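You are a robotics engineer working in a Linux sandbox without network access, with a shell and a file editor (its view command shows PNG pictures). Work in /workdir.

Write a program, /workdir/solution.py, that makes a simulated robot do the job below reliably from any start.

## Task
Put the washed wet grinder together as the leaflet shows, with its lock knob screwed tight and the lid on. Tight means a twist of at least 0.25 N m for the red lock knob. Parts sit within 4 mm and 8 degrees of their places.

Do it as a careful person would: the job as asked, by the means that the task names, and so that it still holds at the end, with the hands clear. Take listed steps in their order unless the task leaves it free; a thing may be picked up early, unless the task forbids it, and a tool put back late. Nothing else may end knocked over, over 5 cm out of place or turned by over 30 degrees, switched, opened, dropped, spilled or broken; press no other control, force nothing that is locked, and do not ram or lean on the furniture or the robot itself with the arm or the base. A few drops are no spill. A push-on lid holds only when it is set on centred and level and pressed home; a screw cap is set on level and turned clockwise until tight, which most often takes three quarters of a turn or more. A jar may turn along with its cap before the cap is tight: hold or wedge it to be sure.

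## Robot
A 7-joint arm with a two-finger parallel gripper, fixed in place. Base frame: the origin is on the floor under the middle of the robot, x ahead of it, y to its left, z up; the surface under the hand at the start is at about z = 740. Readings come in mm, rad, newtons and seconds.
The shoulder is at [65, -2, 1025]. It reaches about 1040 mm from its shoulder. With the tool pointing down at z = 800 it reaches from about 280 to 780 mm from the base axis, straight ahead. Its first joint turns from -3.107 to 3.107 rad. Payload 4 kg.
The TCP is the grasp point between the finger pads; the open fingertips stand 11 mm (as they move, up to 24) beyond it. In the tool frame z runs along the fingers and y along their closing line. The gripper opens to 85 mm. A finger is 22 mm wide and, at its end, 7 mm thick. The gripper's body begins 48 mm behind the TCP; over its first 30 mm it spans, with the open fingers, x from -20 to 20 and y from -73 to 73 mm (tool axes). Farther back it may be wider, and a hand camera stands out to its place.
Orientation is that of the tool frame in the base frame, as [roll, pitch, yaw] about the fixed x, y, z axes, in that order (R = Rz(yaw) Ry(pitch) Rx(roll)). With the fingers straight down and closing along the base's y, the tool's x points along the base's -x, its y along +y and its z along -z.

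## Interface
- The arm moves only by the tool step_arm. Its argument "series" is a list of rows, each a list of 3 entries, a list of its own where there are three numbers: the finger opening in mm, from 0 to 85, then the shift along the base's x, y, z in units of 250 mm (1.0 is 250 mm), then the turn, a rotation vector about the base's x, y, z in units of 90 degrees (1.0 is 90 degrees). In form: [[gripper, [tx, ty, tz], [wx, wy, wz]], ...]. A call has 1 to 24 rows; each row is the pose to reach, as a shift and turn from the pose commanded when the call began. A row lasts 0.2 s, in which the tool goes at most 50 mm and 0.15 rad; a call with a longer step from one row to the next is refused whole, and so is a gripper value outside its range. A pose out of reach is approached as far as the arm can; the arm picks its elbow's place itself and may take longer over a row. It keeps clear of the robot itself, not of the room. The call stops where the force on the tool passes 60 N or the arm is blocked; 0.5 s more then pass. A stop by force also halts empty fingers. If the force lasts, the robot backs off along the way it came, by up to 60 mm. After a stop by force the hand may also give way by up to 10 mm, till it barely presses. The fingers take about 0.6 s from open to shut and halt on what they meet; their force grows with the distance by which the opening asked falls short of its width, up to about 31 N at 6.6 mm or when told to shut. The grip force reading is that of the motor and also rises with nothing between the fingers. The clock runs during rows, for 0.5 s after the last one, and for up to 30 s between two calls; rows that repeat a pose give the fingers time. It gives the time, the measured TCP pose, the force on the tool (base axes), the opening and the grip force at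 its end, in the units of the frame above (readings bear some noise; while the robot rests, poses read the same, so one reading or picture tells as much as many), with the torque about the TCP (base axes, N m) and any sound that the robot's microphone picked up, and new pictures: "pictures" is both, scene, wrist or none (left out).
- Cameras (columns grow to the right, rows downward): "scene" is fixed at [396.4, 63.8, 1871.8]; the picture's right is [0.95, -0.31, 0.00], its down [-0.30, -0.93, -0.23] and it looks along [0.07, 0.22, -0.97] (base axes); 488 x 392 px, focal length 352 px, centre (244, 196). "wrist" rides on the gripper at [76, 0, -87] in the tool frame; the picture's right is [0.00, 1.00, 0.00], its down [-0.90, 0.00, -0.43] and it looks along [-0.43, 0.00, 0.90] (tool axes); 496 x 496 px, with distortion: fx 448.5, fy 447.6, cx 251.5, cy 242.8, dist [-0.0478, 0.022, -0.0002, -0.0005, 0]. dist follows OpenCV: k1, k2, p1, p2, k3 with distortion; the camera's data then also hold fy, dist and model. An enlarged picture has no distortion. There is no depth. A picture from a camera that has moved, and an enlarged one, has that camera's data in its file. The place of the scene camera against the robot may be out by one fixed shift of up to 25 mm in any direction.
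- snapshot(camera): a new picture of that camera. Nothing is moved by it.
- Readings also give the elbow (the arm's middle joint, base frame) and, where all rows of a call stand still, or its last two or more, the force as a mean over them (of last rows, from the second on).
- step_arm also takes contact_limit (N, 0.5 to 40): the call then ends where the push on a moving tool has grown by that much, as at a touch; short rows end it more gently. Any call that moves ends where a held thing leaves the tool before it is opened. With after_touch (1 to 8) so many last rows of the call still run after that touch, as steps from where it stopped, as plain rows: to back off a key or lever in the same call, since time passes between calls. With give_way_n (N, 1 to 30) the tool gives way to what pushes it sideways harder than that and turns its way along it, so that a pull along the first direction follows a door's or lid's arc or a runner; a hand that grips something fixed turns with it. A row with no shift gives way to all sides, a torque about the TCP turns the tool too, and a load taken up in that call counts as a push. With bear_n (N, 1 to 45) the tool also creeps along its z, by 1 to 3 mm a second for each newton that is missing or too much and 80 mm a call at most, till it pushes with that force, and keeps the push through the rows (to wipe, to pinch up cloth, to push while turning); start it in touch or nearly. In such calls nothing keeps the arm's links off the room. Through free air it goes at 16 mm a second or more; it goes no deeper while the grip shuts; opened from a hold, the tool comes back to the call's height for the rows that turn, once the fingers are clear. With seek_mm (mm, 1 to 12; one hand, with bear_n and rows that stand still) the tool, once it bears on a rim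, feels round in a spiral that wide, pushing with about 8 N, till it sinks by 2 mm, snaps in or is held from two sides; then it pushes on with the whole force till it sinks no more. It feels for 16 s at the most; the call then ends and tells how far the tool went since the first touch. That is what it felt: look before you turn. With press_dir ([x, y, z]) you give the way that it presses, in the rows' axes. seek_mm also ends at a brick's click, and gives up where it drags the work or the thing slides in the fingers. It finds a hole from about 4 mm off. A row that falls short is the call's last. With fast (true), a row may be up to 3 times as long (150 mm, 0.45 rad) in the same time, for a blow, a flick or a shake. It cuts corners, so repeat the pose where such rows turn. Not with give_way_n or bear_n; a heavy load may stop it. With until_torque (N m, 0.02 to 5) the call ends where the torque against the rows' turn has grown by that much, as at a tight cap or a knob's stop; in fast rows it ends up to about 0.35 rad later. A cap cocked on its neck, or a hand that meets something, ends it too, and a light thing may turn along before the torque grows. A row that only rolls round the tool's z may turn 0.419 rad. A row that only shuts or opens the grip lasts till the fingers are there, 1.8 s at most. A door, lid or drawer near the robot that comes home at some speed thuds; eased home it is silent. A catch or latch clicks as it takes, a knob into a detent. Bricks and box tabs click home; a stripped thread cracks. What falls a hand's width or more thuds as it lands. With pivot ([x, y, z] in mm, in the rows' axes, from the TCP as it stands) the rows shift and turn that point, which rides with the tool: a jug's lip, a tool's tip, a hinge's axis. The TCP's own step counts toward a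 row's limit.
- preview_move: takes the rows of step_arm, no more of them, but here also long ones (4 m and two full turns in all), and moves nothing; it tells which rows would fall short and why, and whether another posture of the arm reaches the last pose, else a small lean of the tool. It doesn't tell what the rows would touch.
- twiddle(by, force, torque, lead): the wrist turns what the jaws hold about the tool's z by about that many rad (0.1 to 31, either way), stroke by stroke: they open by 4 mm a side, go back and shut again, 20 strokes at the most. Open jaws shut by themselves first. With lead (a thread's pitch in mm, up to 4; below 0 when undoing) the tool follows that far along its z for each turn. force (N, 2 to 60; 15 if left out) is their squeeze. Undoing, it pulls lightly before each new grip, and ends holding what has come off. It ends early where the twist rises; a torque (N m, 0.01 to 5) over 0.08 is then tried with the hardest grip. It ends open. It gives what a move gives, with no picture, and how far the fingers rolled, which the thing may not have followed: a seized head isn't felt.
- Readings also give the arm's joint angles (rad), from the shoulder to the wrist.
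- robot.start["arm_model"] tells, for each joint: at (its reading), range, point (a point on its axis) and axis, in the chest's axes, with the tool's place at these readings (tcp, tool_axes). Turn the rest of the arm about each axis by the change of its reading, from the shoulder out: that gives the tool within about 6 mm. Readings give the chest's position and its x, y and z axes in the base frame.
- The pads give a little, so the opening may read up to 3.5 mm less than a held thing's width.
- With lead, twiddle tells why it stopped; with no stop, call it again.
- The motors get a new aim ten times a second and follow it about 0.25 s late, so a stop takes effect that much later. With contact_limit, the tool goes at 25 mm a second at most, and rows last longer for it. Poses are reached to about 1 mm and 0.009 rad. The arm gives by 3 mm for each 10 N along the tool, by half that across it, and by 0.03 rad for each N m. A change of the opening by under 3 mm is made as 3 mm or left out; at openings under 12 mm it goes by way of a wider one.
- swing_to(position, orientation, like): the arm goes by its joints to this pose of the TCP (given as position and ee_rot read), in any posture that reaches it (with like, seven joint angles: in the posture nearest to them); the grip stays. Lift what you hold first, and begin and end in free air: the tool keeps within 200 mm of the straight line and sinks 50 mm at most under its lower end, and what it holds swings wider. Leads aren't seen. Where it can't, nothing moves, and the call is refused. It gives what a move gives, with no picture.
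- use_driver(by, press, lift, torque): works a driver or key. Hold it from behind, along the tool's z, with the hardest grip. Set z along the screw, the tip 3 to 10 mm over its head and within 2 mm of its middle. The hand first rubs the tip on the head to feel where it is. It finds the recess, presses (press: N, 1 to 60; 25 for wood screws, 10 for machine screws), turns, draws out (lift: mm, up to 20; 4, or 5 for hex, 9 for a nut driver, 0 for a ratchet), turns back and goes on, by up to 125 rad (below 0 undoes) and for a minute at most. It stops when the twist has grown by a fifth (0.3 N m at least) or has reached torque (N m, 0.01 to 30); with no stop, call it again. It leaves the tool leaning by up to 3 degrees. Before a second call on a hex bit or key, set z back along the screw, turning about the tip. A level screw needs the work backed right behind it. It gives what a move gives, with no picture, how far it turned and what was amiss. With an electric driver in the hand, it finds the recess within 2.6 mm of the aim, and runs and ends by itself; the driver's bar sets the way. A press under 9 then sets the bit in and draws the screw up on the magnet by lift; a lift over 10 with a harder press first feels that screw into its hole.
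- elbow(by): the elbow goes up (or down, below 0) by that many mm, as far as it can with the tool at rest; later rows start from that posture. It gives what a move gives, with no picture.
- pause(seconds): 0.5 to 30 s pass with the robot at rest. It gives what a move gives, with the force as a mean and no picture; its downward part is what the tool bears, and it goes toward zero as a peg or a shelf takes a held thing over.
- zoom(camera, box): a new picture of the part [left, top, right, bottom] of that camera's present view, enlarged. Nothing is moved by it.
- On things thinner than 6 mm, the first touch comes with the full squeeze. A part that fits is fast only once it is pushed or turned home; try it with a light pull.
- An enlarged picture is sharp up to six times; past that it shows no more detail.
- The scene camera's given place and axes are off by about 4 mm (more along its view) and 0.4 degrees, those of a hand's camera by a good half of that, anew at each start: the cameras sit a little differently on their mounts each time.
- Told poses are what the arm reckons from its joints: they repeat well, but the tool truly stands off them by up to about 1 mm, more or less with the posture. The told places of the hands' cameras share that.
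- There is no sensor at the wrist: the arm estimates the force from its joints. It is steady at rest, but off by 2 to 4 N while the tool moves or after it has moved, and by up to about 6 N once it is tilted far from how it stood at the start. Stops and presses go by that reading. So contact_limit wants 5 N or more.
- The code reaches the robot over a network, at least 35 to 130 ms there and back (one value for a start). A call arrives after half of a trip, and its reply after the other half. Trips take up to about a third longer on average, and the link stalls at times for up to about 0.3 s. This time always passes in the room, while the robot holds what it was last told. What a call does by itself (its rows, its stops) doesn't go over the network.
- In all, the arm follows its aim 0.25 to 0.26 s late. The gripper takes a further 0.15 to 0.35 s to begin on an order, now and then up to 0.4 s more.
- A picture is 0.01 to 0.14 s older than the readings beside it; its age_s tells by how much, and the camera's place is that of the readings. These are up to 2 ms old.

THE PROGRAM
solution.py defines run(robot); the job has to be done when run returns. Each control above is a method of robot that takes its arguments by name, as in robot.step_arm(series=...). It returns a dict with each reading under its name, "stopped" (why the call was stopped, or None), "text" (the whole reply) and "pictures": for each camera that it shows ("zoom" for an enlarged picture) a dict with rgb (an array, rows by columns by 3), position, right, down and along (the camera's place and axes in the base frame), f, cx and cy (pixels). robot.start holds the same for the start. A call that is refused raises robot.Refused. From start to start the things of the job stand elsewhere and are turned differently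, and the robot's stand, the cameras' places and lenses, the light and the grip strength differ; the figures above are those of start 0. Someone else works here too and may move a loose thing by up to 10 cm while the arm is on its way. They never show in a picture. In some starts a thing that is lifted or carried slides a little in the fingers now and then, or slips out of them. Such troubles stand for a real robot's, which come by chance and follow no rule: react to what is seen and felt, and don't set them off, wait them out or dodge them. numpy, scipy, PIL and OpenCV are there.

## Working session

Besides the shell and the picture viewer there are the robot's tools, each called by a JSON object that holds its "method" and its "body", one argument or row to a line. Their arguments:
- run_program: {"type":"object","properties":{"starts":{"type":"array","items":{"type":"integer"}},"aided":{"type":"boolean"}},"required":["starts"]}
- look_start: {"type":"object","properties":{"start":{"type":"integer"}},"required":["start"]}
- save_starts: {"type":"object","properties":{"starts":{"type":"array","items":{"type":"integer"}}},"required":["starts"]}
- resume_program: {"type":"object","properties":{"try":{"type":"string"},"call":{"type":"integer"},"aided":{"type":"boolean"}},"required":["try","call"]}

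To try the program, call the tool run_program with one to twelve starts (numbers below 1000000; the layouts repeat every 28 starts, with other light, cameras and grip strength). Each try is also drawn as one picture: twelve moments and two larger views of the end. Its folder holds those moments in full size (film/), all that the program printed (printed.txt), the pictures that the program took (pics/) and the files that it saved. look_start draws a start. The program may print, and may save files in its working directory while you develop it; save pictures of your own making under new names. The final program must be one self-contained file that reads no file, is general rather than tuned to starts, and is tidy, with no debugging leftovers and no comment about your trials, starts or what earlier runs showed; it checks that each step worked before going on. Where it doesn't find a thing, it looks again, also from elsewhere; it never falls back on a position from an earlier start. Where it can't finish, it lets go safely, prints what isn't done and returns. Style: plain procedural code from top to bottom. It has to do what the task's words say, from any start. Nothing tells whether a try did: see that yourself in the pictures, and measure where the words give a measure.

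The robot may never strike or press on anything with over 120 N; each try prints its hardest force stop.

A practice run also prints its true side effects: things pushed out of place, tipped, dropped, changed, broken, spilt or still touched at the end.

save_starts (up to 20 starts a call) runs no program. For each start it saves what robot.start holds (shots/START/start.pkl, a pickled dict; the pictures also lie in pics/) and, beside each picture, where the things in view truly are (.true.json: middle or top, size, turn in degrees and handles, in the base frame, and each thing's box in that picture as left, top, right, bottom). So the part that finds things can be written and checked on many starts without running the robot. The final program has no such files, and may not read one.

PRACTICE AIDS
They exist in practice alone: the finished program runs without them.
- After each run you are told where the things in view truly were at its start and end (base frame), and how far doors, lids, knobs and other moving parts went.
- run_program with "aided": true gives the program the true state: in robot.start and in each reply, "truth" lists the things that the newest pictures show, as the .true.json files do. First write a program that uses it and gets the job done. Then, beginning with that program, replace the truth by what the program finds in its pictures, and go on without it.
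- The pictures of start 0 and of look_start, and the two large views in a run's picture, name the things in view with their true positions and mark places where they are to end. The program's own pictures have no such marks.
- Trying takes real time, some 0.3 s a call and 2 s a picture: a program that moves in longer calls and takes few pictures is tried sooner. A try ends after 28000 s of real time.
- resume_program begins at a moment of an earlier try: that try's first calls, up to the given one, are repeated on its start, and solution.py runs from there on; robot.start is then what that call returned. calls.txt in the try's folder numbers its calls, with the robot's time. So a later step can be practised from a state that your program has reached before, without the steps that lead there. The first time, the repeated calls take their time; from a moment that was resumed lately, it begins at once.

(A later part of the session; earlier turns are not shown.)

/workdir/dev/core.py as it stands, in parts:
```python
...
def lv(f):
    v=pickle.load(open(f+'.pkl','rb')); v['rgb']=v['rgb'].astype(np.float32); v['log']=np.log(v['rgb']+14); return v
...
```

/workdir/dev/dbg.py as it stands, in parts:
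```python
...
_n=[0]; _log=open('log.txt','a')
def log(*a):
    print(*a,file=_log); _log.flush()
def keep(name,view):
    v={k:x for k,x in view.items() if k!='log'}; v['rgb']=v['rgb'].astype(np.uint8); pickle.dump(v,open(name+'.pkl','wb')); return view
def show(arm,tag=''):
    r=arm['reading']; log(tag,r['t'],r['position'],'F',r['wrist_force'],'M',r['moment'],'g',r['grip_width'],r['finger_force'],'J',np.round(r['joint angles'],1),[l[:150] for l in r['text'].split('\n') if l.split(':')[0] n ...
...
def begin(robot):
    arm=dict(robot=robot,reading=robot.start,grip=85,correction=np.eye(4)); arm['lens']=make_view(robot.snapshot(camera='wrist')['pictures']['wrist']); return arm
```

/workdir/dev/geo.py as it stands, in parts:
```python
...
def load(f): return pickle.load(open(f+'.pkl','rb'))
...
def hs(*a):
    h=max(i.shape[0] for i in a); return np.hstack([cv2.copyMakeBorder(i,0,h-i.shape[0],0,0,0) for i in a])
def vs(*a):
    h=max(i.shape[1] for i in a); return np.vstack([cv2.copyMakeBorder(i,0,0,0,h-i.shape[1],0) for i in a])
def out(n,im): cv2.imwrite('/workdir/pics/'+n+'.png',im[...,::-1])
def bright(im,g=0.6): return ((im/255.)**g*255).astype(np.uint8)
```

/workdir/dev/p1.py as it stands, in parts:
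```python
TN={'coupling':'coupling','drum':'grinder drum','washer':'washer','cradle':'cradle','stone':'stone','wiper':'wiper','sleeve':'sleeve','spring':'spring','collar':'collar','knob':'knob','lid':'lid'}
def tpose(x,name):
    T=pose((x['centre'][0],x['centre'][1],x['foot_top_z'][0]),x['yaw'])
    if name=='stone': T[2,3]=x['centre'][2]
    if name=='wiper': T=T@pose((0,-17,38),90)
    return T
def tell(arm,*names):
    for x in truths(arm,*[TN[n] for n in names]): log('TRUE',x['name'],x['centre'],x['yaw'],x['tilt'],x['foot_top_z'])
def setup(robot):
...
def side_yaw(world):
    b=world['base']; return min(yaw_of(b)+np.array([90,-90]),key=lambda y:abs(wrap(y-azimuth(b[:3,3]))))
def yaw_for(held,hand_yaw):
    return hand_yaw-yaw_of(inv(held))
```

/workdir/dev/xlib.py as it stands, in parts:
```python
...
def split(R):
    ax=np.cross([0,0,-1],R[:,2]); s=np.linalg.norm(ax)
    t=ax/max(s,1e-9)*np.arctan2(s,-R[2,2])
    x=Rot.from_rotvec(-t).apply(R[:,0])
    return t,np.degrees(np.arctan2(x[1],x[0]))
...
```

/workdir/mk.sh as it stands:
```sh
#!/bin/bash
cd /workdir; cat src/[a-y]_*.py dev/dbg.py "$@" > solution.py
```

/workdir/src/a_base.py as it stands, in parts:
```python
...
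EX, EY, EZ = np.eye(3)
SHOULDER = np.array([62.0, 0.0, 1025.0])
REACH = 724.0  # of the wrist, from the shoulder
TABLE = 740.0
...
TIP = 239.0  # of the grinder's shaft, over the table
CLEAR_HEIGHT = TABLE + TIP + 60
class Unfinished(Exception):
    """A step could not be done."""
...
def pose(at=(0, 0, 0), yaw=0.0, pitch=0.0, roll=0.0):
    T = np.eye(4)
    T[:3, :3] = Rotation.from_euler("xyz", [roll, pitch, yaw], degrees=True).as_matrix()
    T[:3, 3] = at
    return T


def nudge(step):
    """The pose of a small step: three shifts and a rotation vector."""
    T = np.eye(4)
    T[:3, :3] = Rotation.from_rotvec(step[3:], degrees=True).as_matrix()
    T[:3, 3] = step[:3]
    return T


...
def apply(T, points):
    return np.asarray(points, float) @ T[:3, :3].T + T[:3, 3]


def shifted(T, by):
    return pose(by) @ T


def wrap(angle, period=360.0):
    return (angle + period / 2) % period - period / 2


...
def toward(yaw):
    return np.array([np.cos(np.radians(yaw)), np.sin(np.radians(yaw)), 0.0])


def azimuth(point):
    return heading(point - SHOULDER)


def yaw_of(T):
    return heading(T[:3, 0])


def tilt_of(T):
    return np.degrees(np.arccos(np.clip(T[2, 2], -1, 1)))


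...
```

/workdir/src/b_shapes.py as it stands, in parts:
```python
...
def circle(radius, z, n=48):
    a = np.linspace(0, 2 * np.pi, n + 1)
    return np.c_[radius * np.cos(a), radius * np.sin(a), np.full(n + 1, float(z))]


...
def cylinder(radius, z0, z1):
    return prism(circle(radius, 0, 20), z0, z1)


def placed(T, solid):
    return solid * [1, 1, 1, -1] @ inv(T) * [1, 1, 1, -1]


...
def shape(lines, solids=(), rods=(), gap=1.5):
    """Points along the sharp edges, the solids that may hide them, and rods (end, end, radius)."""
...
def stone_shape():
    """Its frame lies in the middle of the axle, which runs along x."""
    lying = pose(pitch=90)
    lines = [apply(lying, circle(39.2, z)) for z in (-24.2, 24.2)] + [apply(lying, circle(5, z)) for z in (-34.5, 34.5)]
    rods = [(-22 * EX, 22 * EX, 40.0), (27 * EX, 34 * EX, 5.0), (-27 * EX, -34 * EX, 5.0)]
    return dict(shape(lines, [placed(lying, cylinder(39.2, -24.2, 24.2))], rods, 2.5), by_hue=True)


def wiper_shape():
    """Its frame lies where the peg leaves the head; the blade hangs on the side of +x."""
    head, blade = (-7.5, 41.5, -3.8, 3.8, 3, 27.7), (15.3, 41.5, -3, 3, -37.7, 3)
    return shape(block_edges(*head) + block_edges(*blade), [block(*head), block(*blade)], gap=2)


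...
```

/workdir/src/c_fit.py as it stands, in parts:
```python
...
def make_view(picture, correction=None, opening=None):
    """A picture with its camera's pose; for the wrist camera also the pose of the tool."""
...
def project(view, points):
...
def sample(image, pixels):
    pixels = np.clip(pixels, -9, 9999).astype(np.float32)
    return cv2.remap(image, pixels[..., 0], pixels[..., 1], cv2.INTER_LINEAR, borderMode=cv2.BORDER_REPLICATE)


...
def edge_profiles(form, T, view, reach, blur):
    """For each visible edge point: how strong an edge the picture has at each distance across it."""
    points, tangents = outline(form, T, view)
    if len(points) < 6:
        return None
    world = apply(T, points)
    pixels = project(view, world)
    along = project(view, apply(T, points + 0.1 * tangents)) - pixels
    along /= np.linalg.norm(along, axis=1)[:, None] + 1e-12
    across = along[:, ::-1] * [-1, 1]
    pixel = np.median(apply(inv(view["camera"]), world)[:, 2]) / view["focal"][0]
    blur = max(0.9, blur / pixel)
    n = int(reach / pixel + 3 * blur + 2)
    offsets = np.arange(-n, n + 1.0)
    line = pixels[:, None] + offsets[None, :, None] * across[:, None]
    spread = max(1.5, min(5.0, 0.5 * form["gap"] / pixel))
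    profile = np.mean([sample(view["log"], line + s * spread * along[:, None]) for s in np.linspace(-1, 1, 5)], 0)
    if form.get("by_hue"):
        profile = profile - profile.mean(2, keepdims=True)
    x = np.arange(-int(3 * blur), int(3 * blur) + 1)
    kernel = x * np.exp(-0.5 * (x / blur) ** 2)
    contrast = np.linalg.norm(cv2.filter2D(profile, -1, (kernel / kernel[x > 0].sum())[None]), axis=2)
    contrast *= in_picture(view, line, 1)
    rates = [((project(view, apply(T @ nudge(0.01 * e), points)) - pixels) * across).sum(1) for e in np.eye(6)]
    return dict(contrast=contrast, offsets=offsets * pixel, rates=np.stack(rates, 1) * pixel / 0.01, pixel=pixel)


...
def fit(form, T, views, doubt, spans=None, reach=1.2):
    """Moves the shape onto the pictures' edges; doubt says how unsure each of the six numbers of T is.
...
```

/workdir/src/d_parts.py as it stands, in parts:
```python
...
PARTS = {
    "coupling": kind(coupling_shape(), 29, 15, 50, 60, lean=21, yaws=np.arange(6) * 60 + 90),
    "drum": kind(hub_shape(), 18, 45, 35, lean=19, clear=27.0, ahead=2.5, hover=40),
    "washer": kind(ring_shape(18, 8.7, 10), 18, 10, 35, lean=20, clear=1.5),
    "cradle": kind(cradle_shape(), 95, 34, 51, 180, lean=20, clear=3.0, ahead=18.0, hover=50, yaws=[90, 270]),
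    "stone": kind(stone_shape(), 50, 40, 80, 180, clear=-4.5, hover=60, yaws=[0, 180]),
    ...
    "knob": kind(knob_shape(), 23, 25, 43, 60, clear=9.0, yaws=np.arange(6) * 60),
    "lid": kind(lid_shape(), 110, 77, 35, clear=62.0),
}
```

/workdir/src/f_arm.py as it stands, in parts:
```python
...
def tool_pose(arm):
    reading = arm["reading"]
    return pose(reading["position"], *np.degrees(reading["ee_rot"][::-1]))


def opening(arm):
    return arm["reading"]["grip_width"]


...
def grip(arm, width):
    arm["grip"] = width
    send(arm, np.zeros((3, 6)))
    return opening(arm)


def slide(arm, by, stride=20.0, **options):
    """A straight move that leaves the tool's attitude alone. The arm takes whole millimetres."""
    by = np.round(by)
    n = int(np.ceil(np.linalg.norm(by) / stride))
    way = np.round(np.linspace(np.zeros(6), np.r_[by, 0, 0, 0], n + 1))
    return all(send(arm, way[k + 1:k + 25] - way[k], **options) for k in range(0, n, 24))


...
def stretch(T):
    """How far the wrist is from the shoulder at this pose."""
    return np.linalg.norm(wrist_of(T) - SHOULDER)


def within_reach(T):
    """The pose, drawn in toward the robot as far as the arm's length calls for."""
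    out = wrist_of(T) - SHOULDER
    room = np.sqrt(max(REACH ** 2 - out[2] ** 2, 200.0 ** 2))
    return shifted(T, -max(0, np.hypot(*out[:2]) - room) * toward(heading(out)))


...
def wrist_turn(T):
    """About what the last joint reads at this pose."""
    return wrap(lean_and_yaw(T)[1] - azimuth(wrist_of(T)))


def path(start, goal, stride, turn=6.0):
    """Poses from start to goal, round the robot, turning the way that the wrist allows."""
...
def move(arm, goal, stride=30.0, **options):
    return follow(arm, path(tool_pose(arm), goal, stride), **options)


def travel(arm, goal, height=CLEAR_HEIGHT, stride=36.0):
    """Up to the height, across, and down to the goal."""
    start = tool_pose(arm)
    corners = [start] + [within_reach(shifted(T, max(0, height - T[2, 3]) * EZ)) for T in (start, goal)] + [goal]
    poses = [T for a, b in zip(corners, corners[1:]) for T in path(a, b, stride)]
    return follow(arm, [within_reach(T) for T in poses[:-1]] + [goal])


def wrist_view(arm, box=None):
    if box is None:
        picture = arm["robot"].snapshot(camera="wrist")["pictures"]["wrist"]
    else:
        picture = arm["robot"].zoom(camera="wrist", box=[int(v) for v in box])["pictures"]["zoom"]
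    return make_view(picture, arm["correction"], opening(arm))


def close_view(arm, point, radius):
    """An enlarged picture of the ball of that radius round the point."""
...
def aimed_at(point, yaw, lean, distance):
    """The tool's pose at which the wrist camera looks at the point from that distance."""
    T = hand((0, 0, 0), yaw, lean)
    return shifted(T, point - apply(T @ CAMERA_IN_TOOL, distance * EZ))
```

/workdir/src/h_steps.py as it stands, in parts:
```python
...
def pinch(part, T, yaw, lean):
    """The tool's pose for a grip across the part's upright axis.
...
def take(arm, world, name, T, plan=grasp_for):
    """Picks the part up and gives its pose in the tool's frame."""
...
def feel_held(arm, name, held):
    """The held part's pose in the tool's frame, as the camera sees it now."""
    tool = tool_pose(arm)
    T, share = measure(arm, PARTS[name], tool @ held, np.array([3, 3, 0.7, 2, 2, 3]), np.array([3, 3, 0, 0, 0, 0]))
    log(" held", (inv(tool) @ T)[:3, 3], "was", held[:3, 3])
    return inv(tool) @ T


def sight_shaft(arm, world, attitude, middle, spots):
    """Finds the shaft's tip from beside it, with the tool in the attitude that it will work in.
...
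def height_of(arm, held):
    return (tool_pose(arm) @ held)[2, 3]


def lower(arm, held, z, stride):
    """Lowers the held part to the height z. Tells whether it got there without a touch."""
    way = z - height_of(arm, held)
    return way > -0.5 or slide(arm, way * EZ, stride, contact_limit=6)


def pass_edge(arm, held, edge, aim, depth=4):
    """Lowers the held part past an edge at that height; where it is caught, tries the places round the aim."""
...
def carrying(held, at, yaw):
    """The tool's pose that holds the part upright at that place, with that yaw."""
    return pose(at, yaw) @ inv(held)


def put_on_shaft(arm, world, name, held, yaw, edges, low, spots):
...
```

```bash
cd /workdir && cat >> src/h_steps.py <<'E'
def stone_grasp(part, T):
    """The camera stands over the axle; for a far stone the hand rolls about the axle."""
    facing = azimuth(T[:3, 3])
    yaw = min(yaw_of(T) + np.array([0, 180]), key=lambda y: abs(wrap(y - facing)))
    for roll in np.arange(0, 40) * np.sign(wrap(facing - yaw)):
        grasp = pose(T[:3, 3], yaw, 0, roll) @ pinch(part, np.eye(4), 0, 0)
        if stretch(shifted(grasp, part["hover"] * EZ)) < REACH - 4:
            break
    return grasp


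def upright_in(held):
    """A stone's frame, turned about its axle so that z points up along the fingers and x to the camera."""
    x = held[:3, 0] * np.sign(held[0, 0])
    y = np.cross(-EZ, x) / np.linalg.norm(np.cross(-EZ, x))
    T = held.copy()
    T[:3, :3] = np.stack([x, y, np.cross(x, y)], 1)
    return T


def sight_cradle(arm, world, point, radius, doubt):
    T = world["cradle"]
    view = close_view(arm, apply(T, point), radius)
    view["hiders"] += [placed(S, solid) for name, S in world["mounted"] for solid in PARTS[name]["form"]["solids"]]
    keep("c%03d" % _n[0], view); _n[0] += 1
    found, share = fit(PARTS["cradle"]["form"], T, [view], doubt, np.array([1, 1, 0, 0, 0, 1]) * doubt)
    log(" cradle", _n[0] - 1, found[:3, 3], "yaw %.1f tilt %.1f share %.2f" % (yaw_of(found), tilt_of(found), share))
    world["cradle"] = found


def put_stone(arm, world, held, end):
    held = upright_in(held)
    seat = world["cradle"] @ pose(yaw=end) @ pose((53, 0, 10))
    travel(arm, carrying(held, seat[:3, 3] + 115 * EZ, yaw_of(seat)), CLEAR_HEIGHT, 30)
    held = upright_in(feel_held(arm, "stone", held))
    move(arm, carrying(held, seat[:3, 3] + 70 * EZ, yaw_of(seat)))
    if not pass_edge(arm, held, seat[2, 3] + 48, seat[:3, 3], 12):
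        raise Unfinished("the stone does not go into the cradle")
    lower(arm, held, seat[2, 3] + 20, 4)
    lower(arm, held, seat[2, 3] + 8, 1)
    show(arm, "low %.1f" % height_of(arm, held))
    grip(arm, 85)
    slide(arm, 110 * EZ)
    world["mounted"].append(("stone", seat))


def put_wiper(arm, world, held, side):
    socket = pose(yaw=side) @ pose((58.4, 0, 16))
    seat = world["cradle"] @ socket
    travel(arm, carrying(held, apply(seat, (-5, 12, 105)), yaw_of(seat)), CLEAR_HEIGHT + 30)
    held = feel_held(arm, "wiper", held)
    move(arm, carrying(held, apply(seat, (-5, 12, 48)), yaw_of(seat)), contact_limit=8)
    sight_cradle(arm, world, socket[:3, 3], 45, np.array([1.5, 1.5, 0.5, 0.5, 0.5, 1.5]))
    seat = world["cradle"] @ socket
    move(arm, carrying(held, apply(seat, (0, 0, 44)), yaw_of(seat)))
    log(" aim", seat[:3, 3], (tool_pose(arm) @ held)[:3, 3])
    lower(arm, held, seat[2, 3] - 2, 1)
    show(arm, "low %.1f" % height_of(arm, held))
    keep("w%03d" % _n[0], wrist_view(arm)); _n[0] += 1
    grip(arm, 20)
    slide(arm, 100 * EZ)
    world["mounted"].append(("wiper", seat))


def set_down(arm, name, held, T):
    travel(arm, carrying(held, T[:3, 3] + 20 * EZ, yaw_of(T)), T[2, 3] + 120)
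    lower(arm, held, T[2, 3] + 5, 4)
    lower(arm, held, T[2, 3] - 3, 1)
    grip(arm, min(85, PARTS[name]["width"] + 14))
    slide(arm, 40 * EZ)


E
sed -i 's/"lid": kind(lid_shape(), 110, 77, 35, clear=62.0)/"lid": kind(lid_shape(), 110, 77, 35, clear=62.0, ahead=-5.0)/' src/d_parts.py
cat > dev/r1.py <<'E'
def run(robot):
    arm,world=setup(robot)
    side=side_yaw(world); world['mounted']=[]
    held=take(arm,world,'coupling',world['coupling'][0])
    yaw=yaw_of(world['base']); yaw+=60*round(wrap(yaw_for(held,side)-yaw)/60)
    put_on_shaft(arm,world,'coupling',held,yaw,[239,142],112,[(42,30,-15),(42,-30,-15)])
    tell(arm,'coupling')
    held=take(arm,world,'drum',world['drum'][0])
    yaw=yaw_of(world['base']); yaw+=60*round(wrap(yaw_for(held,side)-yaw)/60)
    put_on_shaft(arm,world,'drum',held,yaw,[239-13,142-13],80,[])
    tell(arm,'coupling','drum')
    held=take(arm,world,'washer',world['washer'][0])
    put_on_shaft(arm,world,'washer',held,yaw_for(held,side),[239,142],131,[(32,30,-15),(32,-30,-15)])
    tell(arm,'washer')
    held=take(arm,world,'cradle',world['cradle'][0])
    yaw=yaw_of(world['base']); yaw+=180*round(wrap(yaw_for(held,side)-yaw)/180)
    put_on_shaft(arm,world,'cradle',held,yaw,[239,176],140,[(22,55,-15),(22,-55,-15)])
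    tell(arm,'cradle')
    world['cradle']=world['base']@pose((0,0,142))
    D=np.array([1.5,1.5,1,1,1,6])
    sight_cradle(arm,world,(0,0,17),100,D)
    log('STONES')
    for T,end in zip(world['stone'],(0,180)):
        held=take(arm,world,'stone',T,stone_grasp)
        put_stone(arm,world,held,end)
        sight_cradle(arm,world,(0,0,17),100,D)
        tell(arm,'stone','cradle')
    far=90 if abs(wrap(yaw_of(world['cradle'])+90-side))<90 else -90
    for T,s,o in zip(world['wiper'],(far,far+180),(0,180)):
        held=take(arm,world,'wiper',T,lambda part,T:pinch(dict(part,ahead=-8 if o==0 else 8),T,yaw_of(T)+o,0))
        put_wiper(arm,world,held,s)
        tell(arm,'wiper','cradle')
    held=take(arm,world,'sleeve',world['sleeve'][0])
    put_on_shaft(arm,world,'sleeve',held,yaw_for(held,side-90),[239],175,[(32,25,-15),(32,-25,-15)])
    held=take(arm,world,'spring',world['spring'][0])
    put_on_shaft(arm,world,'spring',held,yaw_for(held,side),[239],195,[(32,25,-15),(32,-25,-15)])
    held=take(arm,world,'collar',world['collar'][0])
    put_on_shaft(arm,world,'collar',held,yaw_for(held,side),[239],217,[(32,25,-15),(32,-25,-15)])
    tell(arm,'sleeve','spring','collar')
    log('KNOB')
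    held=take(arm,world,'knob',world['knob'][0])
    if tilt_of(pose(roll=180)@held)>1:
        T=world['sleeve'][0]@pose(yaw=0)
        set_down(arm,'knob',held,T)
        held=take(arm,world,'knob',T)
    yaw=yaw_for(held,side)
    sight_shaft(arm,world,carrying(held,(0,0,0),yaw),held[:3,3],[(38,25,-15),(38,-25,-15)])
    held=feel_held(arm,'knob',held)
    tip=apply(world['base'],TIP*EZ)
    slide(arm,tip+8*EZ-(tool_pose(arm)@held)[:3,3])
    lower(arm,held,tip[2]-14,1); show(arm,'knob %.1f'%height_of(arm,held))
    tell(arm,'knob')
E
./mk.sh dev/p1.py dev/r1.py
```

```text
(no output)
```

{"method": "run_program", "body": {
  "starts": [3],
  "aided": true
}}

```text
start 3: the program ran to its end; ended at 435 s after 275 calls; force stops 0; side effects: grinder nut is still touched; picture: runs/013_start3/film.png
truly, at the start (base frame, mm): grinder base middle [648.0, 27.0, 859.0], turned -86.0 degrees; black drive coupling middle [485.0, -265.0, 751.0], turned -90.0 degrees; grinder drum middle [548.0, 413.0, 806.0], turned -92.0 degrees; green washer middle [485.0, -335.0, 749.0], turned -90.0 degrees; roller cradle middle [790.0, -335.0, 761.0], turned -90.0 degrees; black sleeve middle [570.0, -260.0, 754.0], turned -90.0 degrees; coil spring middle [570.0, -325.0, 755.0], turned -90.0 degrees; brass collar middle [600.0, -475.0, 748.0], turned -90.0 degrees; clear drum lid middle [792.0, 404.0, 783.0], turned -92.0 degrees; roller stone middle [671.0, -280.0, 784.0], turned -90.0 degrees; orange wiper middle [506.0, -400.0, 777.0], turned -90.0 degrees; roller stone middle [671.0, -400.0, 784.0], turned -90.0 degrees; orange wiper middle [506.0, -470.0, 777.0], turned -90.0 degrees; red lock knob middle [710.0, -473.0, 756.0], turned -90.0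 degrees
truly, at the end (base frame, mm): grinder base middle [648.0, 27.0, 859.0], turned -86.0 degrees; grinder drum middle [645.0, 75.0, 889.0], turned -147.0 degrees; green washer middle [644.0, 75.0, 878.0], turned -48.0 degrees; roller cradle middle [645.0, 75.0, 900.0], turned -85.0 degrees; black sleeve middle [645.0, 76.0, 927.0], turned -150.0 degrees; coil spring middle [645.0, 74.0, 948.0], turned -53.0 degrees; brass collar middle [644.0, 76.0, 963.0], turned -45.0 degrees; clear drum lid middle [792.0, 404.0, 783.0], turned -92.0 degrees; roller stone middle [650.0, 20.0, 894.0], turned -86.0 degrees; orange wiper middle [720.0, 81.0, 892.0], turned -85.0 degrees; roller stone middle [641.0, 130.0, 894.0], turned 95.0 degrees; orange wiper middle [570.0, 68.0, 892.0], turned 95.0 degrees; red lock knob middle [644.0, 75.0, 987.0], turned -57.0 degrees; grinder leaflet middle [1011.0, 33.0, 873.0], turned -95.0 degrees; blue tray middle [670.0, 408.0, 746.0], turned -92.0 degrees
```

```bash
cd /workdir; cat > lg.sh <<'E'
#!/bin/bash
sed 's/ M \[[^]]*\]//; s/J \[[^]]*\] //; s/stopped in row \([0-9]*\): the force on the tool changed.*/touch\1/; s/  */ /g; s/\(edge [0-9]*\)\.[0-9]*/\1/' "$@" | cut -c1-170
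E
chmod +x lg.sh; ./lg.sh runs/013*/log.txt | grep -v -e '^down' -e '^ miss' -e '^lifted' -e '^up' | awk '/STONES/{f=1} f||/TRUE/||/^low/'
```

```text
low 852.0 39.9 [635.3, 73.8, 878.0] F [1.6, 0.4, -0.1] g 49.9 36.1 []
TRUE black drive coupling [645.0, 75.0, 833.0] -26.0 0 [825.0, 840.0]
low 827.7 77.6 [634.0, 77.1, 880.3] F [1.7, 0.2, -13.7] g 35.6 35.4 ["touch9
TRUE black drive coupling [645.0, 75.0, 832.0] -26.0 0 [825.0, 840.0]
TRUE grinder drum [645.0, 75.0, 889.0] -147.0 0 [827.0, 952.0]
low 873.2 113.1 [636.4, 74.4, 900.0] F [1.0, -1.6, 2.1] g 35.9 35.4 []
TRUE green washer [644.0, 75.0, 878.0] -48.0 0 [873.0, 883.0]
low 883.6 148.8 [620.2, 73.4, 909.5] F [-0.5, -1.0, 6.4] g 54.1 35.4 []
TRUE roller cradle [645.0, 75.0, 900.0] -86.0 0 [883.0, 917.0]
STONES
 measure 15 [ 670.82 -278.13 783.83] yaw -89.8 tilt 0.1 share 0.39 moved [-1.87 -0.18 -0.17 -0. -0.08 0.19]
shut 166.1 [670.2, -278.0, 793.4] F [-0.1, -1.3, 0.8] g 80.1 35.6 []
 measure 16 [ 648.01 21.96 1008.51] yaw -85.7 tilt 0.1 share 0.22 moved [ 0.47 0.25 0.09 0.01 -0.29 0.01]
 held [ 0.54 -0.25 9.49] was [0.06 0. 9.58]
 edge 941 0 [0 0 0] off [0.25 0.45] z 930.4 [0.4, -0.5, -5.2] True
low 902.2 182.4 [648.4, 22.3, 911.7] F [0.3, -1.2, -4.9] g 80.1 36.0 []
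 cradle 17 [644.68 75.43 884.26] yaw -85.7 tilt 0.2 share 0.87
TRUE roller cradle [645.0, 76.0, 900.0] -86.0 0 [883.0, 917.0]
TRUE roller stone [650.0, 20.0, 894.0] -86.0 2 [852.0, 936.0]
TRUE roller stone [671.0, -400.0, 784.0] -90.0 1 [743.0, 825.0]
 measure 18 [ 670.54 -398.3 783.55] yaw -89.9 tilt 0.1 share 0.38 moved [-1.7 -0.46 -0.45 -0. -0.11 0.12]
shut 196.9 [669.5, -398.1, 792.1] F [0.3, -1.5, 0.5] g 79.6 36.2 []
 measure 19 [ 640.77 128.99 1010.77] yaw 94.0 tilt 0.2 share 0.16 moved [ 0.06 -0.29 0.18 -0. -0.08 -0.43]
 held [0.26 0.29 8.43] was [0.2 0. 8.61]
 edge 942 0 [0 1 0] off [-0.32 0.57] z 931.1 [0.5, -1.5, -5.6] True
low 903.3 220.5 [641.1, 128.9, 911.7] F [0.0, -1.0, -2.5] g 79.6 35.4 []
 cradle 20 [644.51 75.79 883.49] yaw -86.0 tilt 0.1 share 0.87
TRUE roller cradle [645.0, 75.0, 900.0] -86.0 0 [883.0, 917.0]
TRUE roller stone [650.0, 20.0, 894.0] -86.0 2 [852.0, 936.0]
TRUE roller stone [641.0, 130.0, 894.0] 95.0 5 [851.0, 937.0]
 measure 21 [ 488.82 -399.45 782.04] yaw 0.2 tilt 0.0 share 0.83 moved [-0.18 0.55 0.04 -0.02 0.03 0.18]
shut 234.5 [497.3, -400.0, 815.2] F [0.5, -1.3, 0.6] g 8.1 35.1 []
 measure 22 [ 696.89 91.83 1004.46] yaw 4.1 tilt 0.6 share 0.87 moved [ 0.04 -0.27 -0.16 0.46 -0.05 0.19]
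 held [-8.34 0.27 33.34] was [-8.38 0. 33.19]
 cradle 23 [645.21 75.32 883.43] yaw -86.0 tilt 0.1 share 0.70
 aim [703.5 79.44 899.34] [703.58 79.58 943.19]
low 897.6 255.4 [711.4, 80.2, 930.9] F [1.0, -1.9, 0.7] g 8.1 35.9 []
TRUE roller cradle [645.0, 75.0, 900.0] -85.0 0 [883.0, 917.0]
TRUE orange wiper [720.0, 81.0, 892.0] -85.0 4 [857.0, 926.0]
TRUE orange wiper [506.0, -470.0, 777.0] -90.0 0 [744.0, 810.0]
 measure 25 [ 489.77 -469.51 782.11] yaw -0.4 tilt 0.0 share 0.84 moved [ 0.77 0.49 0.11 0. -0.01 -0.41]
shut 272.5 [498.1, -469.8, 815.8] F [0.1, -1.4, 0.3] g 8.1 36.4 []
 measure 26 [ 593.94 59.6 1003.75] yaw -176.6 tilt 0.4 share 0.90 moved [-1.14 -0.1 -0.19 -0.05 0.17 -0.7 ]
 held [ 9.41 -0.1 33.9 ] was [ 8.27 0. 33.7 ]
 cradle 27 [644.74 74.98 883.39] yaw -85.4 tilt 0.1 share 0.79
 aim [586.52 70.27 899.34] [587.61 70.34 942.98]
low 896.9 297.1 [578.2, 69.2, 930.8] F [0.6, -0.4, 0.7] g 8.1 35.3 []
TRUE roller cradle [645.0, 75.0, 900.0] -85.0 0 [883.0, 917.0]
TRUE orange wiper [570.0, 68.0, 892.0] 95.0 4 [857.0, 926.0]
 measure 29 [ 569.52 -259.5 744.35] yaw -90.0 tilt 0.1 share 0.97 moved [-0.5 -0.48 0.35 -0.03 0.06 -0. ]
shut 309.6 [570.2, -259.0, 773.0] F [0.2, -0.2, 0.9] g 29.6 36.0 []
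 shaft 30 [644.36 75.66 978.87] share 0.70
 measure 32 [668.14 107.67 994.18] yaw -148.3 tilt 0.3 share 0.94 moved [ 0.11 0.7 0.23 -0.09 0.02 -0. ]
 held [ 0.24 -0.22 28.42] was [-0.43 0. 28.66]
 edge 978 0 [0 1 0] off [0.33 0.65] z 974.1 [1.0, -0.6, 0.3] True
low 917.1 325.9 [644.4, 76.4, 945.5] F [-0.1, -0.3, 2.8] g 29.6 35.7 []
 measure 33 [ 569.73 -324.66 744.01] yaw -90.0 tilt 0.0 share 0.86 moved [-0.34 -0.27 0.01 -0.01 -0.02 0. ]
shut 339.0 [565.7, -321.9, 774.0] F [0.4, -1.2, 0.5] g 19.5 36.0 []
 shaft 34 [643.81 75.34 978.58] share 0.81
 measure 36 [611.37 98.68 993.6 ] yaw -53.2 tilt 0.8 share 0.87 moved [-0.56 0.48 0.01 -0.2 0.61 0. ]
 held [-0.28 -0.73 30.39] was [-0.38 0. 30.38]
 edge 978 0 [ 1 -1 0] off [ 0.54 -1.04] z 974.8 [0.7, -2.3, -0.1] True
low 936.9 356.0 [639.4, 73.3, 966.9] F [1.2, -1.8, 3.7] g 19.5 35.9 []
 measure 37 [ 599.84 -474.25 744.25] yaw -90.0 tilt 0.1 share 0.96 moved [-0.75 -0.16 0.25 -0.04 0.04 0. ]
shut 371.5 [598.4, -474.0, 769.9] F [1.8, -2.1, 0.6] g 31.7 35.7 []
 shaft 38 [644.01 75.33 978.78] share 0.83
 measure 40 [611.65 98.1 993.03] yaw -44.9 tilt 0.1 share 0.98 moved [ 0.91 0.62 0.38 -0.01 0.07 0. ]
 held [-1.11 0.28 25.35] was [-2.21 0. 25.59]
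 edge 978 0 [0 1 0] off [-0.15 0.93] z 974.5 [0.9, -1.7, 0.2] True
low 959.2 388.2 [641.7, 76.0, 984.5] F [0.3, -1.9, 4.4] g 31.7 35.6 []
TRUE brass collar [644.0, 76.0, 963.0] -45.0 0 [959.0, 968.0]
TRUE black sleeve [645.0, 76.0, 927.0] -150.0 0 [917.0, 937.0]
TRUE coil spring [645.0, 74.0, 948.0] -53.0 0 [937.0, 959.0]
KNOB
 measure 41 [ 710.75 -471.82 744.29] yaw -90.1 tilt 0.0 share 0.68 moved [-1.18 0.75 0.29 0.01 -0.02 -0.12]
shut 402.7 [705.1, -468.4, 776.6] F [2.4, -0.4, -1.2] g 43.7 35.8 []
 measure 42 [ 570.91 -260. 744.05] yaw -89.2 tilt 0.0 share 0.97 moved [-0. 0.91 0.05 0.02 0.02 0.75]
shut 423.1 [570.4, -260.7, 774.3] F [2.6, -1.8, 2.3] g 43.7 35.6 []
 shaft 43 [644.4 75.57 978.88] share 0.42
 measure 45 [605.07 97.34 991.99] yaw -56.4 tilt 0.6 share 0.95 moved [ 0.21 0.24 -0.17 0.15 0.12 -0.29]
 held [ 0.54 0.06 30.41] was [ 0.22 0. 30.25]
knob 974.7 435.1 [644.4, 75.4, 1005.1] F [0.8, -0.6, 2.0] g 43.7 35.6 ["touch17
TRUE red lock knob [644.0, 75.0, 987.0] -57.0 0 [975.0, 1000.0]
```

```bash
cd /workdir && ls runs/013_start3/film | tail -4; tail -4 runs/013_start3/calls.txt; python3 - <<'E'
import sys; sys.path.insert(0,'dev')
from core import *
L=lambda n: lv('runs/013_start3/'+n)
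im=cv2.imread('runs/013_start3/film.png')[...,::-1]; print(im.shape)
a=[bright(L(n)['rgb'],.7) for n in ('m015','m016','w028')]
h=im.shape[0]
out('a',vs(hs(*[cv2.resize(x,(400,400)) for x in a]),cv2.resize(im[int(h*.58):],None,fx=1200/im.shape[1],fy=1200/im.shape[1],interpolation=cv2.INTER_AREA)))
E
```

```text
08_259s.png
09_317s.png
10_435s.png
11_435s.png
272 431.1 s step_arm
273 435.1 s step_arm
274 435.1 s snapshot
275 435.1 s snapshot
(1000, 1280, 3)
```

View /workdir/pics/a.png

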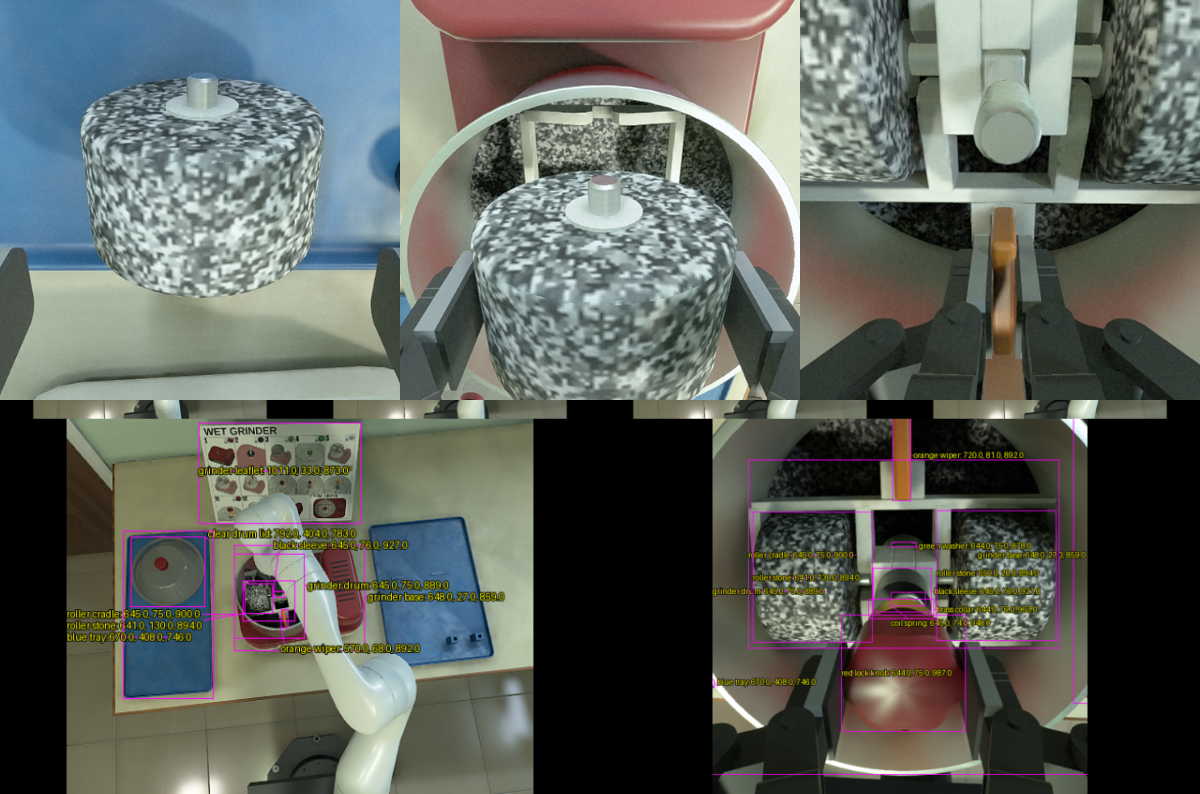

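```bash
cd /workdir && cat > dev/t3.py <<'E'
from core import *
from scipy.ndimage import maximum_filter
def scan(v,T,rs,ss,n=4):
    S=np.zeros((len(rs),len(ss)))
    for i,r in enumerate(rs):
        for j,s in enumerate(ss):
            a=sample(v['log'],project(v,apply(T,circle(r-.25,s)))[None])[0]; b=sample(v['log'],project(v,apply(T,circle(r+.25,s)))[None])[0]
            S[i,j]=np.minimum(np.linalg.norm(a-b,axis=1),.3).mean() if MODE else abs((a-b).mean())
    pk=np.argwhere(S==maximum_filter(S,7)); pk=sorted(pk,key=lambda p:-S[tuple(p)])[:n]
    return [(round(rs[i],1),round(ss[j],1),round(S[i,j],2)) for i,j in pk]
MODE=0
for n,c in (('m015',(670.6,-279.4,784)),('m018',(670.6,-399.4,784))):
    v=lv('../runs/013_start3/'+n); sg=np.sign(v['camera'][1,3]-c[1])
    T=pose(c,90*sg)@pose(pitch=90)
    print(sg,scan(v,T,np.arange(3,16,.2),np.arange(18,40,.2)))
E
cd dev && python3 t3.py | sed 's/np.float64//g'; cd ..
cat > dev/r2.py <<'E'
def run(robot):
    arm=begin(robot); arm['grip']=0
    for k in range(4):
        arm['reading']=r=robot.twiddle(by=31,force=15,torque=0.32,lead=1.25)
        log(r['t'],r['position'],r['moment'],r['grip_width'],r['stopped'],[k for k in r if k not in ('t','position','ee_rot')],r['text'][-420:])
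        tell(arm,'knob')
        if r['stopped'] or 'tight' in r['text'] or 'twist' in r['text']: break
    arm['grip']=85; slide(arm,60*EZ)
    arm['correction']=nudge([0.09,-2.32,-1.14,0.03,0.01,-0.03])
    world={'base':pose((644.3,75.4,740),-86)}
    held=take(arm,world,'lid',pose((792,404,744),-92))
    held=feel_held(arm,'lid',held)
    top=world['base'][:3,3]+212*EZ
    yaw=yaw_for(held,7)
    travel(arm,carrying(held,top+50*EZ,yaw),1090,25)
    held=feel_held(arm,'lid',held)
    move(arm,carrying(held,top+20*EZ,yaw))
    tell(arm,'lid')
    lower(arm,held,930,1); show(arm,'low %.1f'%height_of(arm,held))
    tell(arm,'lid')
    for k in range(4):
        slide(arm,-2*EZ,1); show(arm,'press %.1f'%height_of(arm,held))
    tell(arm,'lid')
    slide(arm,8*EZ,2)
    grip(arm,60); slide(arm,40*EZ)
    tell(arm,'lid')
E
./mk.sh dev/p1.py dev/r2.py
```

```text
-1.0 [((12.0), (25.2), (0.28)), ((5.2), (33.8), (0.16)), ((5.4), (32.2), (0.16)), ((12.0), (24.0), (0.15))]
-1.0 [((12.0), (25.4), (0.29)), ((13.2), (24.8), (0.17)), ((12.0), (24.2), (0.16)), ((3.0), (33.4), (0.12))]
```

{"method": "resume_program", "body": {
  "try": "013_start3",
  "call": 273,
  "aided": true
}}

```text
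start 3: the program ran to its end; ended at 656 s after 41 calls; force stops 0; side effects: none; picture: runs/014_start3/film.png
truly, at the start (base frame, mm): grinder base middle [648.0, 27.0, 859.0], turned -86.0 degrees; black drive coupling middle [485.0, -265.0, 751.0], turned -90.0 degrees; grinder drum middle [548.0, 413.0, 806.0], turned -92.0 degrees; green washer middle [485.0, -335.0, 749.0], turned -90.0 degrees; roller cradle middle [790.0, -335.0, 761.0], turned -90.0 degrees; black sleeve middle [570.0, -260.0, 754.0], turned -90.0 degrees; coil spring middle [570.0, -325.0, 755.0], turned -90.0 degrees; brass collar middle [600.0, -475.0, 748.0], turned -90.0 degrees; clear drum lid middle [792.0, 404.0, 783.0], turned -92.0 degrees; roller stone middle [671.0, -280.0, 784.0], turned -90.0 degrees; orange wiper middle [506.0, -400.0, 777.0], turned -90.0 degrees; roller stone middle [671.0, -400.0, 784.0], turned -90.0 degrees; orange wiper middle [506.0, -470.0, 777.0], turned -90.0 degrees; red lock knob middle [710.0, -473.0, 756.0], turned -90.0 degrees
truly, at the end (base frame, mm): grinder base middle [648.0, 27.0, 859.0], turned -86.0 degrees; grinder drum middle [644.0, 75.0, 889.0], turned -147.0 degrees; roller cradle middle [645.0, 75.0, 900.0], turned -85.0 degrees; clear drum lid middle [644.0, 73.0, 985.0], turned -113.0 degrees; roller stone middle [650.0, 20.0, 894.0], turned -85.0 degrees; orange wiper middle [719.0, 81.0, 891.0], turned -85.0 degrees; roller stone middle [641.0, 130.0, 894.0], turned 94.0 degrees; orange wiper middle [570.0, 68.0, 891.0], turned 95.0 degrees; red lock knob middle [644.0, 75.0, 980.0], turned 1.0 degrees; grinder leaflet middle [1011.0, 33.0, 873.0], turned -95.0 degrees
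```

```bash
cd /workdir; sed 's/ M \[[^]]*\]//; s/J \[[^]]*\] //; s/  */ /g' runs/014*/log.txt | grep -v -e '^chest' -e '^elbow' -e '^joint' | cut -c1-420
```

```text
498.5 [643.5, 75.5, 1002.0] [0.15, 0.12, 0.21] 64.7 None ['stopped', 'text', 'wrist_force', 'mean force', 'moment', 'grip_width', 'finger_force', 'joint angles', 'elbow', 'chest position', 'chest axes', 'fingers rolled', 'strokes', 'truth', 'pictures'] 498.5
position: [643.5, 75.5, 1002.0]
ee_rot: [-3.126, 0.004, -2.55]
wrist_force: [0.9, -1.9, 0.2]
mean force: [1.02, -1.86, 0.13]
moment: [0.15, 0.12, 0.21]
grip_width: 64.7
finger_force: 0.1
fingers rolled: 15.184
strokes: 6
TRUE red lock knob [644.0, 75.0, 984.0] 153.0 0 [972.0, 997.0]
560.8 [644.8, 75.3, 1000.2] [0.3, -0.02, 0.24] 64.7 None ['stopped', 'text', 'wrist_force', 'mean force', 'moment', 'grip_width', 'finger_force', 'joint angles', 'elbow', 'chest position', 'chest axes', 'fingers rolled', 'strokes', 'truth', 'pictures'] 60.8
position: [644.8, 75.3, 1000.2]
ee_rot: [-3.135, 0.007, -2.904]
wrist_force: [0.6, -1.9, 0.1]
mean force: [0.39, -1.94, 0.03]
moment: [0.3, -0.02, 0.24]
grip_width: 64.7
finger_force: 0.1
fingers rolled: 12.915
strokes: 5
TRUE red lock knob [644.0, 75.0, 982.0] 133.0 0 [969.0, 994.0]
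617.5 [644.2, 75.1, 999.3] [0.21, 0.05, 0.13] 64.7 the twist at the wrist rose to the torque asked for ['stopped', 'text', 'wrist_force', 'mean force', 'moment', 'grip_width', 'finger_force', 'joint angles', 'elbow', 'chest position', 'chest axes', 'fingers rolled', 'strokes', 'truth', 'pictures'] 1.014]
wrist_force: [0.6, -1.3, -0.5]
mean force: [0.67, -1.52, -0.46]
moment: [0.21, 0.05, 0.13]
grip_width: 64.7
finger_force: 0.0
fingers rolled: 8.308
strokes: 5
stopped: the twist at the wrist rose to the torque asked for
TRUE red lock knob [644.0, 75.0, 980.0] 1.0 0 [968.0, 993.0]
 measure 0 [794.68 403.42 744.18] yaw -92.0 tilt 0.1 share 0.38 moved [ 0.48 2.69 0.18 0.14 -0.04 -0. ]
down 629.4 [791.3, 400.8, 832.0] F [1.5, -0.4, 1.9] g 51.2 0.0 []
 miss [ 0.65 0.67 -0.12 0.06 -0.34 0.33]
shut 630.9 [791.2, 401.2, 832.6] F [2.0, -1.6, 2.2] g 35.1 36.3 []
lifted 632.5 [791.0, 401.2, 872.4] F [1.6, -1.2, -1.0] g 35.1 35.8 []
 measure 1 [795.87 402.29 784.1 ] yaw -92.0 tilt 0.4 share 0.53 moved [ 0.89 1.11 0.11 0.12 0.16 -0. ]
 held [-31.71 1.33 82.55] was [-32.21 0. 82.44]
 measure 2 [ 643.23 79.01 1001.54] yaw -113.5 tilt 0.2 share 0.41 moved [-2.89 -1.99 0.07 0.07 0.14 0. ]
 held [-31.9 -2.17 82.39] was [-31.71 1.33 82.55]
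TRUE clear drum lid [643.0, 73.0, 1010.0] -113.0 1 [970.0, 1051.0]
low 946.2 647.2 [641.5, 73.2, 1034.5] F [0.4, -0.5, -0.3] g 35.1 35.4 ["stopped in row 8: the force on the tool changed by as much as was asked; the commanded pose now lies on the row's line, as far along as the tool got"]
TRUE clear drum lid [644.0, 73.0, 985.0] -113.0 0 [946.0, 1024.0]
press 946.2 648.2 [641.6, 73.2, 1034.5] F [0.7, -0.7, 1.4] g 35.1 35.7 []
press 946.2 649.1 [641.6, 73.2, 1034.5] F [-0.2, -0.6, 5.3] g 35.1 36.0 []
press 946.2 650.2 [641.6, 73.2, 1034.5] F [-0.9, -0.6, 7.1] g 35.1 35.5 []
press 946.2 651.1 [641.6, 73.2, 1034.5] F [0.6, -0.9, 9.7] g 35.1 36.2 []
TRUE clear drum lid [644.0, 73.0, 985.0] -113.0 0 [946.0, 1024.0]
TRUE clear drum lid [644.0, 73.0, 985.0] -113.0 0 [946.0, 1024.0]
```

```bash
cd /workdir && cat > dev/t4.py <<'E'
from core import *
import json
o=[]
for k in range(30):
    s=pickle.load(open(f'../shots/{k}/start.pkl','rb')); im=s['pictures']['wrist']['rgb'].astype(float)
    f=np.r_[im[440:490,10:60].reshape(-1,3),im[440:490,440:490].reshape(-1,3)].mean(0)
    d=json.load(open(f'../shots/{k}/pics/000_scene.true.json')); t=d['things'] if isinstance(d,dict) else d
    az=[azimuth(np.array(x['centre'])) for x in t]
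    o.append('%d:%d/%.2f/%.2f[%d,%d]'%(k,f[1],f[0]/f[1],f[2]/f[1],min(az),max(az)))
print(' '.join(o))
exec(open('t3.py').read().split('MODE=0')[0]); MODE=1
for n in ('../runs/014_start3/m000','../runs/008_start3/l0','../runs/008_start3/l0z'):
    v=lv(n); T=pose((792,404,744))
    print(scan(v,T,np.arange(98,112,.4),np.arange(-2,20,.5),3),scan(v,T,np.arange(6,22,.3),np.arange(55,82,.4),4))
E
cd dev; python3 t4.py | sed 's/np.float64//g; s/[()]//g'
```

```text
0:29/0.82/1.01[0,86] 1:37/0.91/0.81[-7,89] 2:34/0.92/0.81[3,95] 3:26/0.85/0.85[-46,40] 4:23/0.93/0.82[6,87] 5:35/0.94/0.85[2,99] 6:53/0.85/0.90[0,97] 7:32/0.96/0.80[-96,2] 8:26/0.87/0.87[-7,88] 9:55/0.95/0.89[0,90] 10:23/0.84/0.83[0,90] 11:19/0.89/0.94[2,86] 12:43/0.86/0.90[-7,87] 13:34/0.95/0.84[-7,87] 14:24/0.86/0.88[2,84] 15:21/0.91/0.82[3,85] 16:38/0.81/0.97[2,91] 17:32/0.93/0.89[-58,35] 18:18/0.81/0.89[5,90] 19:27/0.89/0.85[0,87] 20:28/0.91/0.84[-45,47] 21:27/0.93/0.83[-92,3] 22:45/0.87/0.87[-4,91] 23:45/0.91/0.87[0,89] 24:37/0.89/0.90[0,87] 25:27/0.91/0.82[-54,45] 26:37/0.90/0.89[6,96] 27:34/0.93/0.93[-10,87] 28:20/0.86/0.78[0,86] 29:32/0.84/0.85[-7,89]
[100.4, 11.5, 0.2, 110.4, 8.5, 0.19, 104.0, 0.5, 0.13] [17.7, 75.8, 0.3, 17.7, 76.2, 0.3, 17.7, 76.6, 0.3, 17.7, 77.0, 0.3]
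[108.0, 16.5, 0.15, 107.6, 19.5, 0.14, 98.0, 18.5, 0.1] [17.1, 81.8, 0.24, 18.0, 78.2, 0.2, 16.2, 61.0, 0.14, 16.8, 65.0, 0.14]
[99.6, 5.5, 0.02, 98.8, 8.5, 0.02, 101.6, -1.5, 0.02] [17.1, 79.4, 0.25, 16.2, 81.8, 0.22, 18.9, 72.6, 0.19, 17.4, 63.8, 0.16]
```

```bash
cd /workdir && python3 - <<'E'
s=open('src/b_shapes.py').read()
a=s.index('    lines = [apply(lying, circle(39.2'); b=s.index('def wiper_shape')
s=s[:a]+'''    lines = [apply(lying, circle(r, side * z)) for r, z in ((12, 25.2), (5, 34)) for side in (-1, 1)]
    rods = [(-21 * EX, 21 * EX, 40.0), (26 * EX, 33 * EX, 5.0), (-26 * EX, -33 * EX, 5.0)]
    return shape(lines, [placed(lying, cylinder(39.5, -25, 25))], rods, 1.5)


'''+s[b:]
open('src/b_shapes.py','w').write(s)
s=open('src/c_fit.py').read()
s=s.replace('''    if form.get("by_hue"):
        profile = profile - profile.mean(2, keepdims=True)
''','')
open('src/c_fit.py','w').write(s)
E
cat > dev/r3.py <<'E'
def run(robot):
    arm,world=setup(robot)
    def snap(n):
        r=robot.snapshot(camera='wrist'); v=make_view(r['pictures']['wrist'],arm['correction'],opening(arm)); t=r['truth']; v['truth']=t['things'] if isinstance(t,dict) else t; keep(n,v); return v
    seen={}
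    for k,a in enumerate((100,65,30,-5,-40,-75,-110)):
        ok=move(arm,aimed_at(SHOULDER*[1,1,0]+660*toward(a)+TABLE*EZ,a,35,620),45); log('fan',a,ok,arm['reading']['position'],arm['reading']['joint angles'])
        for x in snap('fan%d'%k)['truth']: seen[x['name'],tuple(x['centre'][:2])]=x
    b=world['base']; a=azimuth(b[:3,3])
    for k,o in enumerate((-15,15)):
        travel(arm,aimed_at(apply(b,(48,0,85)),a+o,25+o,400),1100); snap('base%d'%k)
    for n in TN:
        for k,T in enumerate([tpose(x,n) for x in seen.values() if TN[n] in x['name'] and 'base' not in x['name'] and (n!='drum' or 'lid' not in x['name'])][:2]):
            part=PARTS[n]; g=(stone_grasp if n=='stone' else grasp_for)(part,T)
            arm['grip']=min(85,part['width']+part['spare'])
            ok=travel(arm,within_reach(shifted(g,(130 if n=='drum' else 110)*EZ)),1039 if n in('coupling','drum','washer','lid') else 920)
            v=snap('%s%d'%(n,k)); log(n,ok,'lean %.0f'%tilt_of(pose(roll=180)@g),'turn %.0f'%wrist_turn(g),'j7 %.0f'%np.degrees(arm['reading']['joint angles'][6]),T[:2,3],[x['centre'][:2] for x in v['truth'] if TN[n] in x['name'] and 'base' not in x['name']])
            if n=='lid':
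                keep('lidz',dict(close_view(arm,T[:3,3]+70*EZ,40),truth=v['truth']))
E
./mk.sh dev/p1.py dev/r3.py
```

```text
(no output)
```

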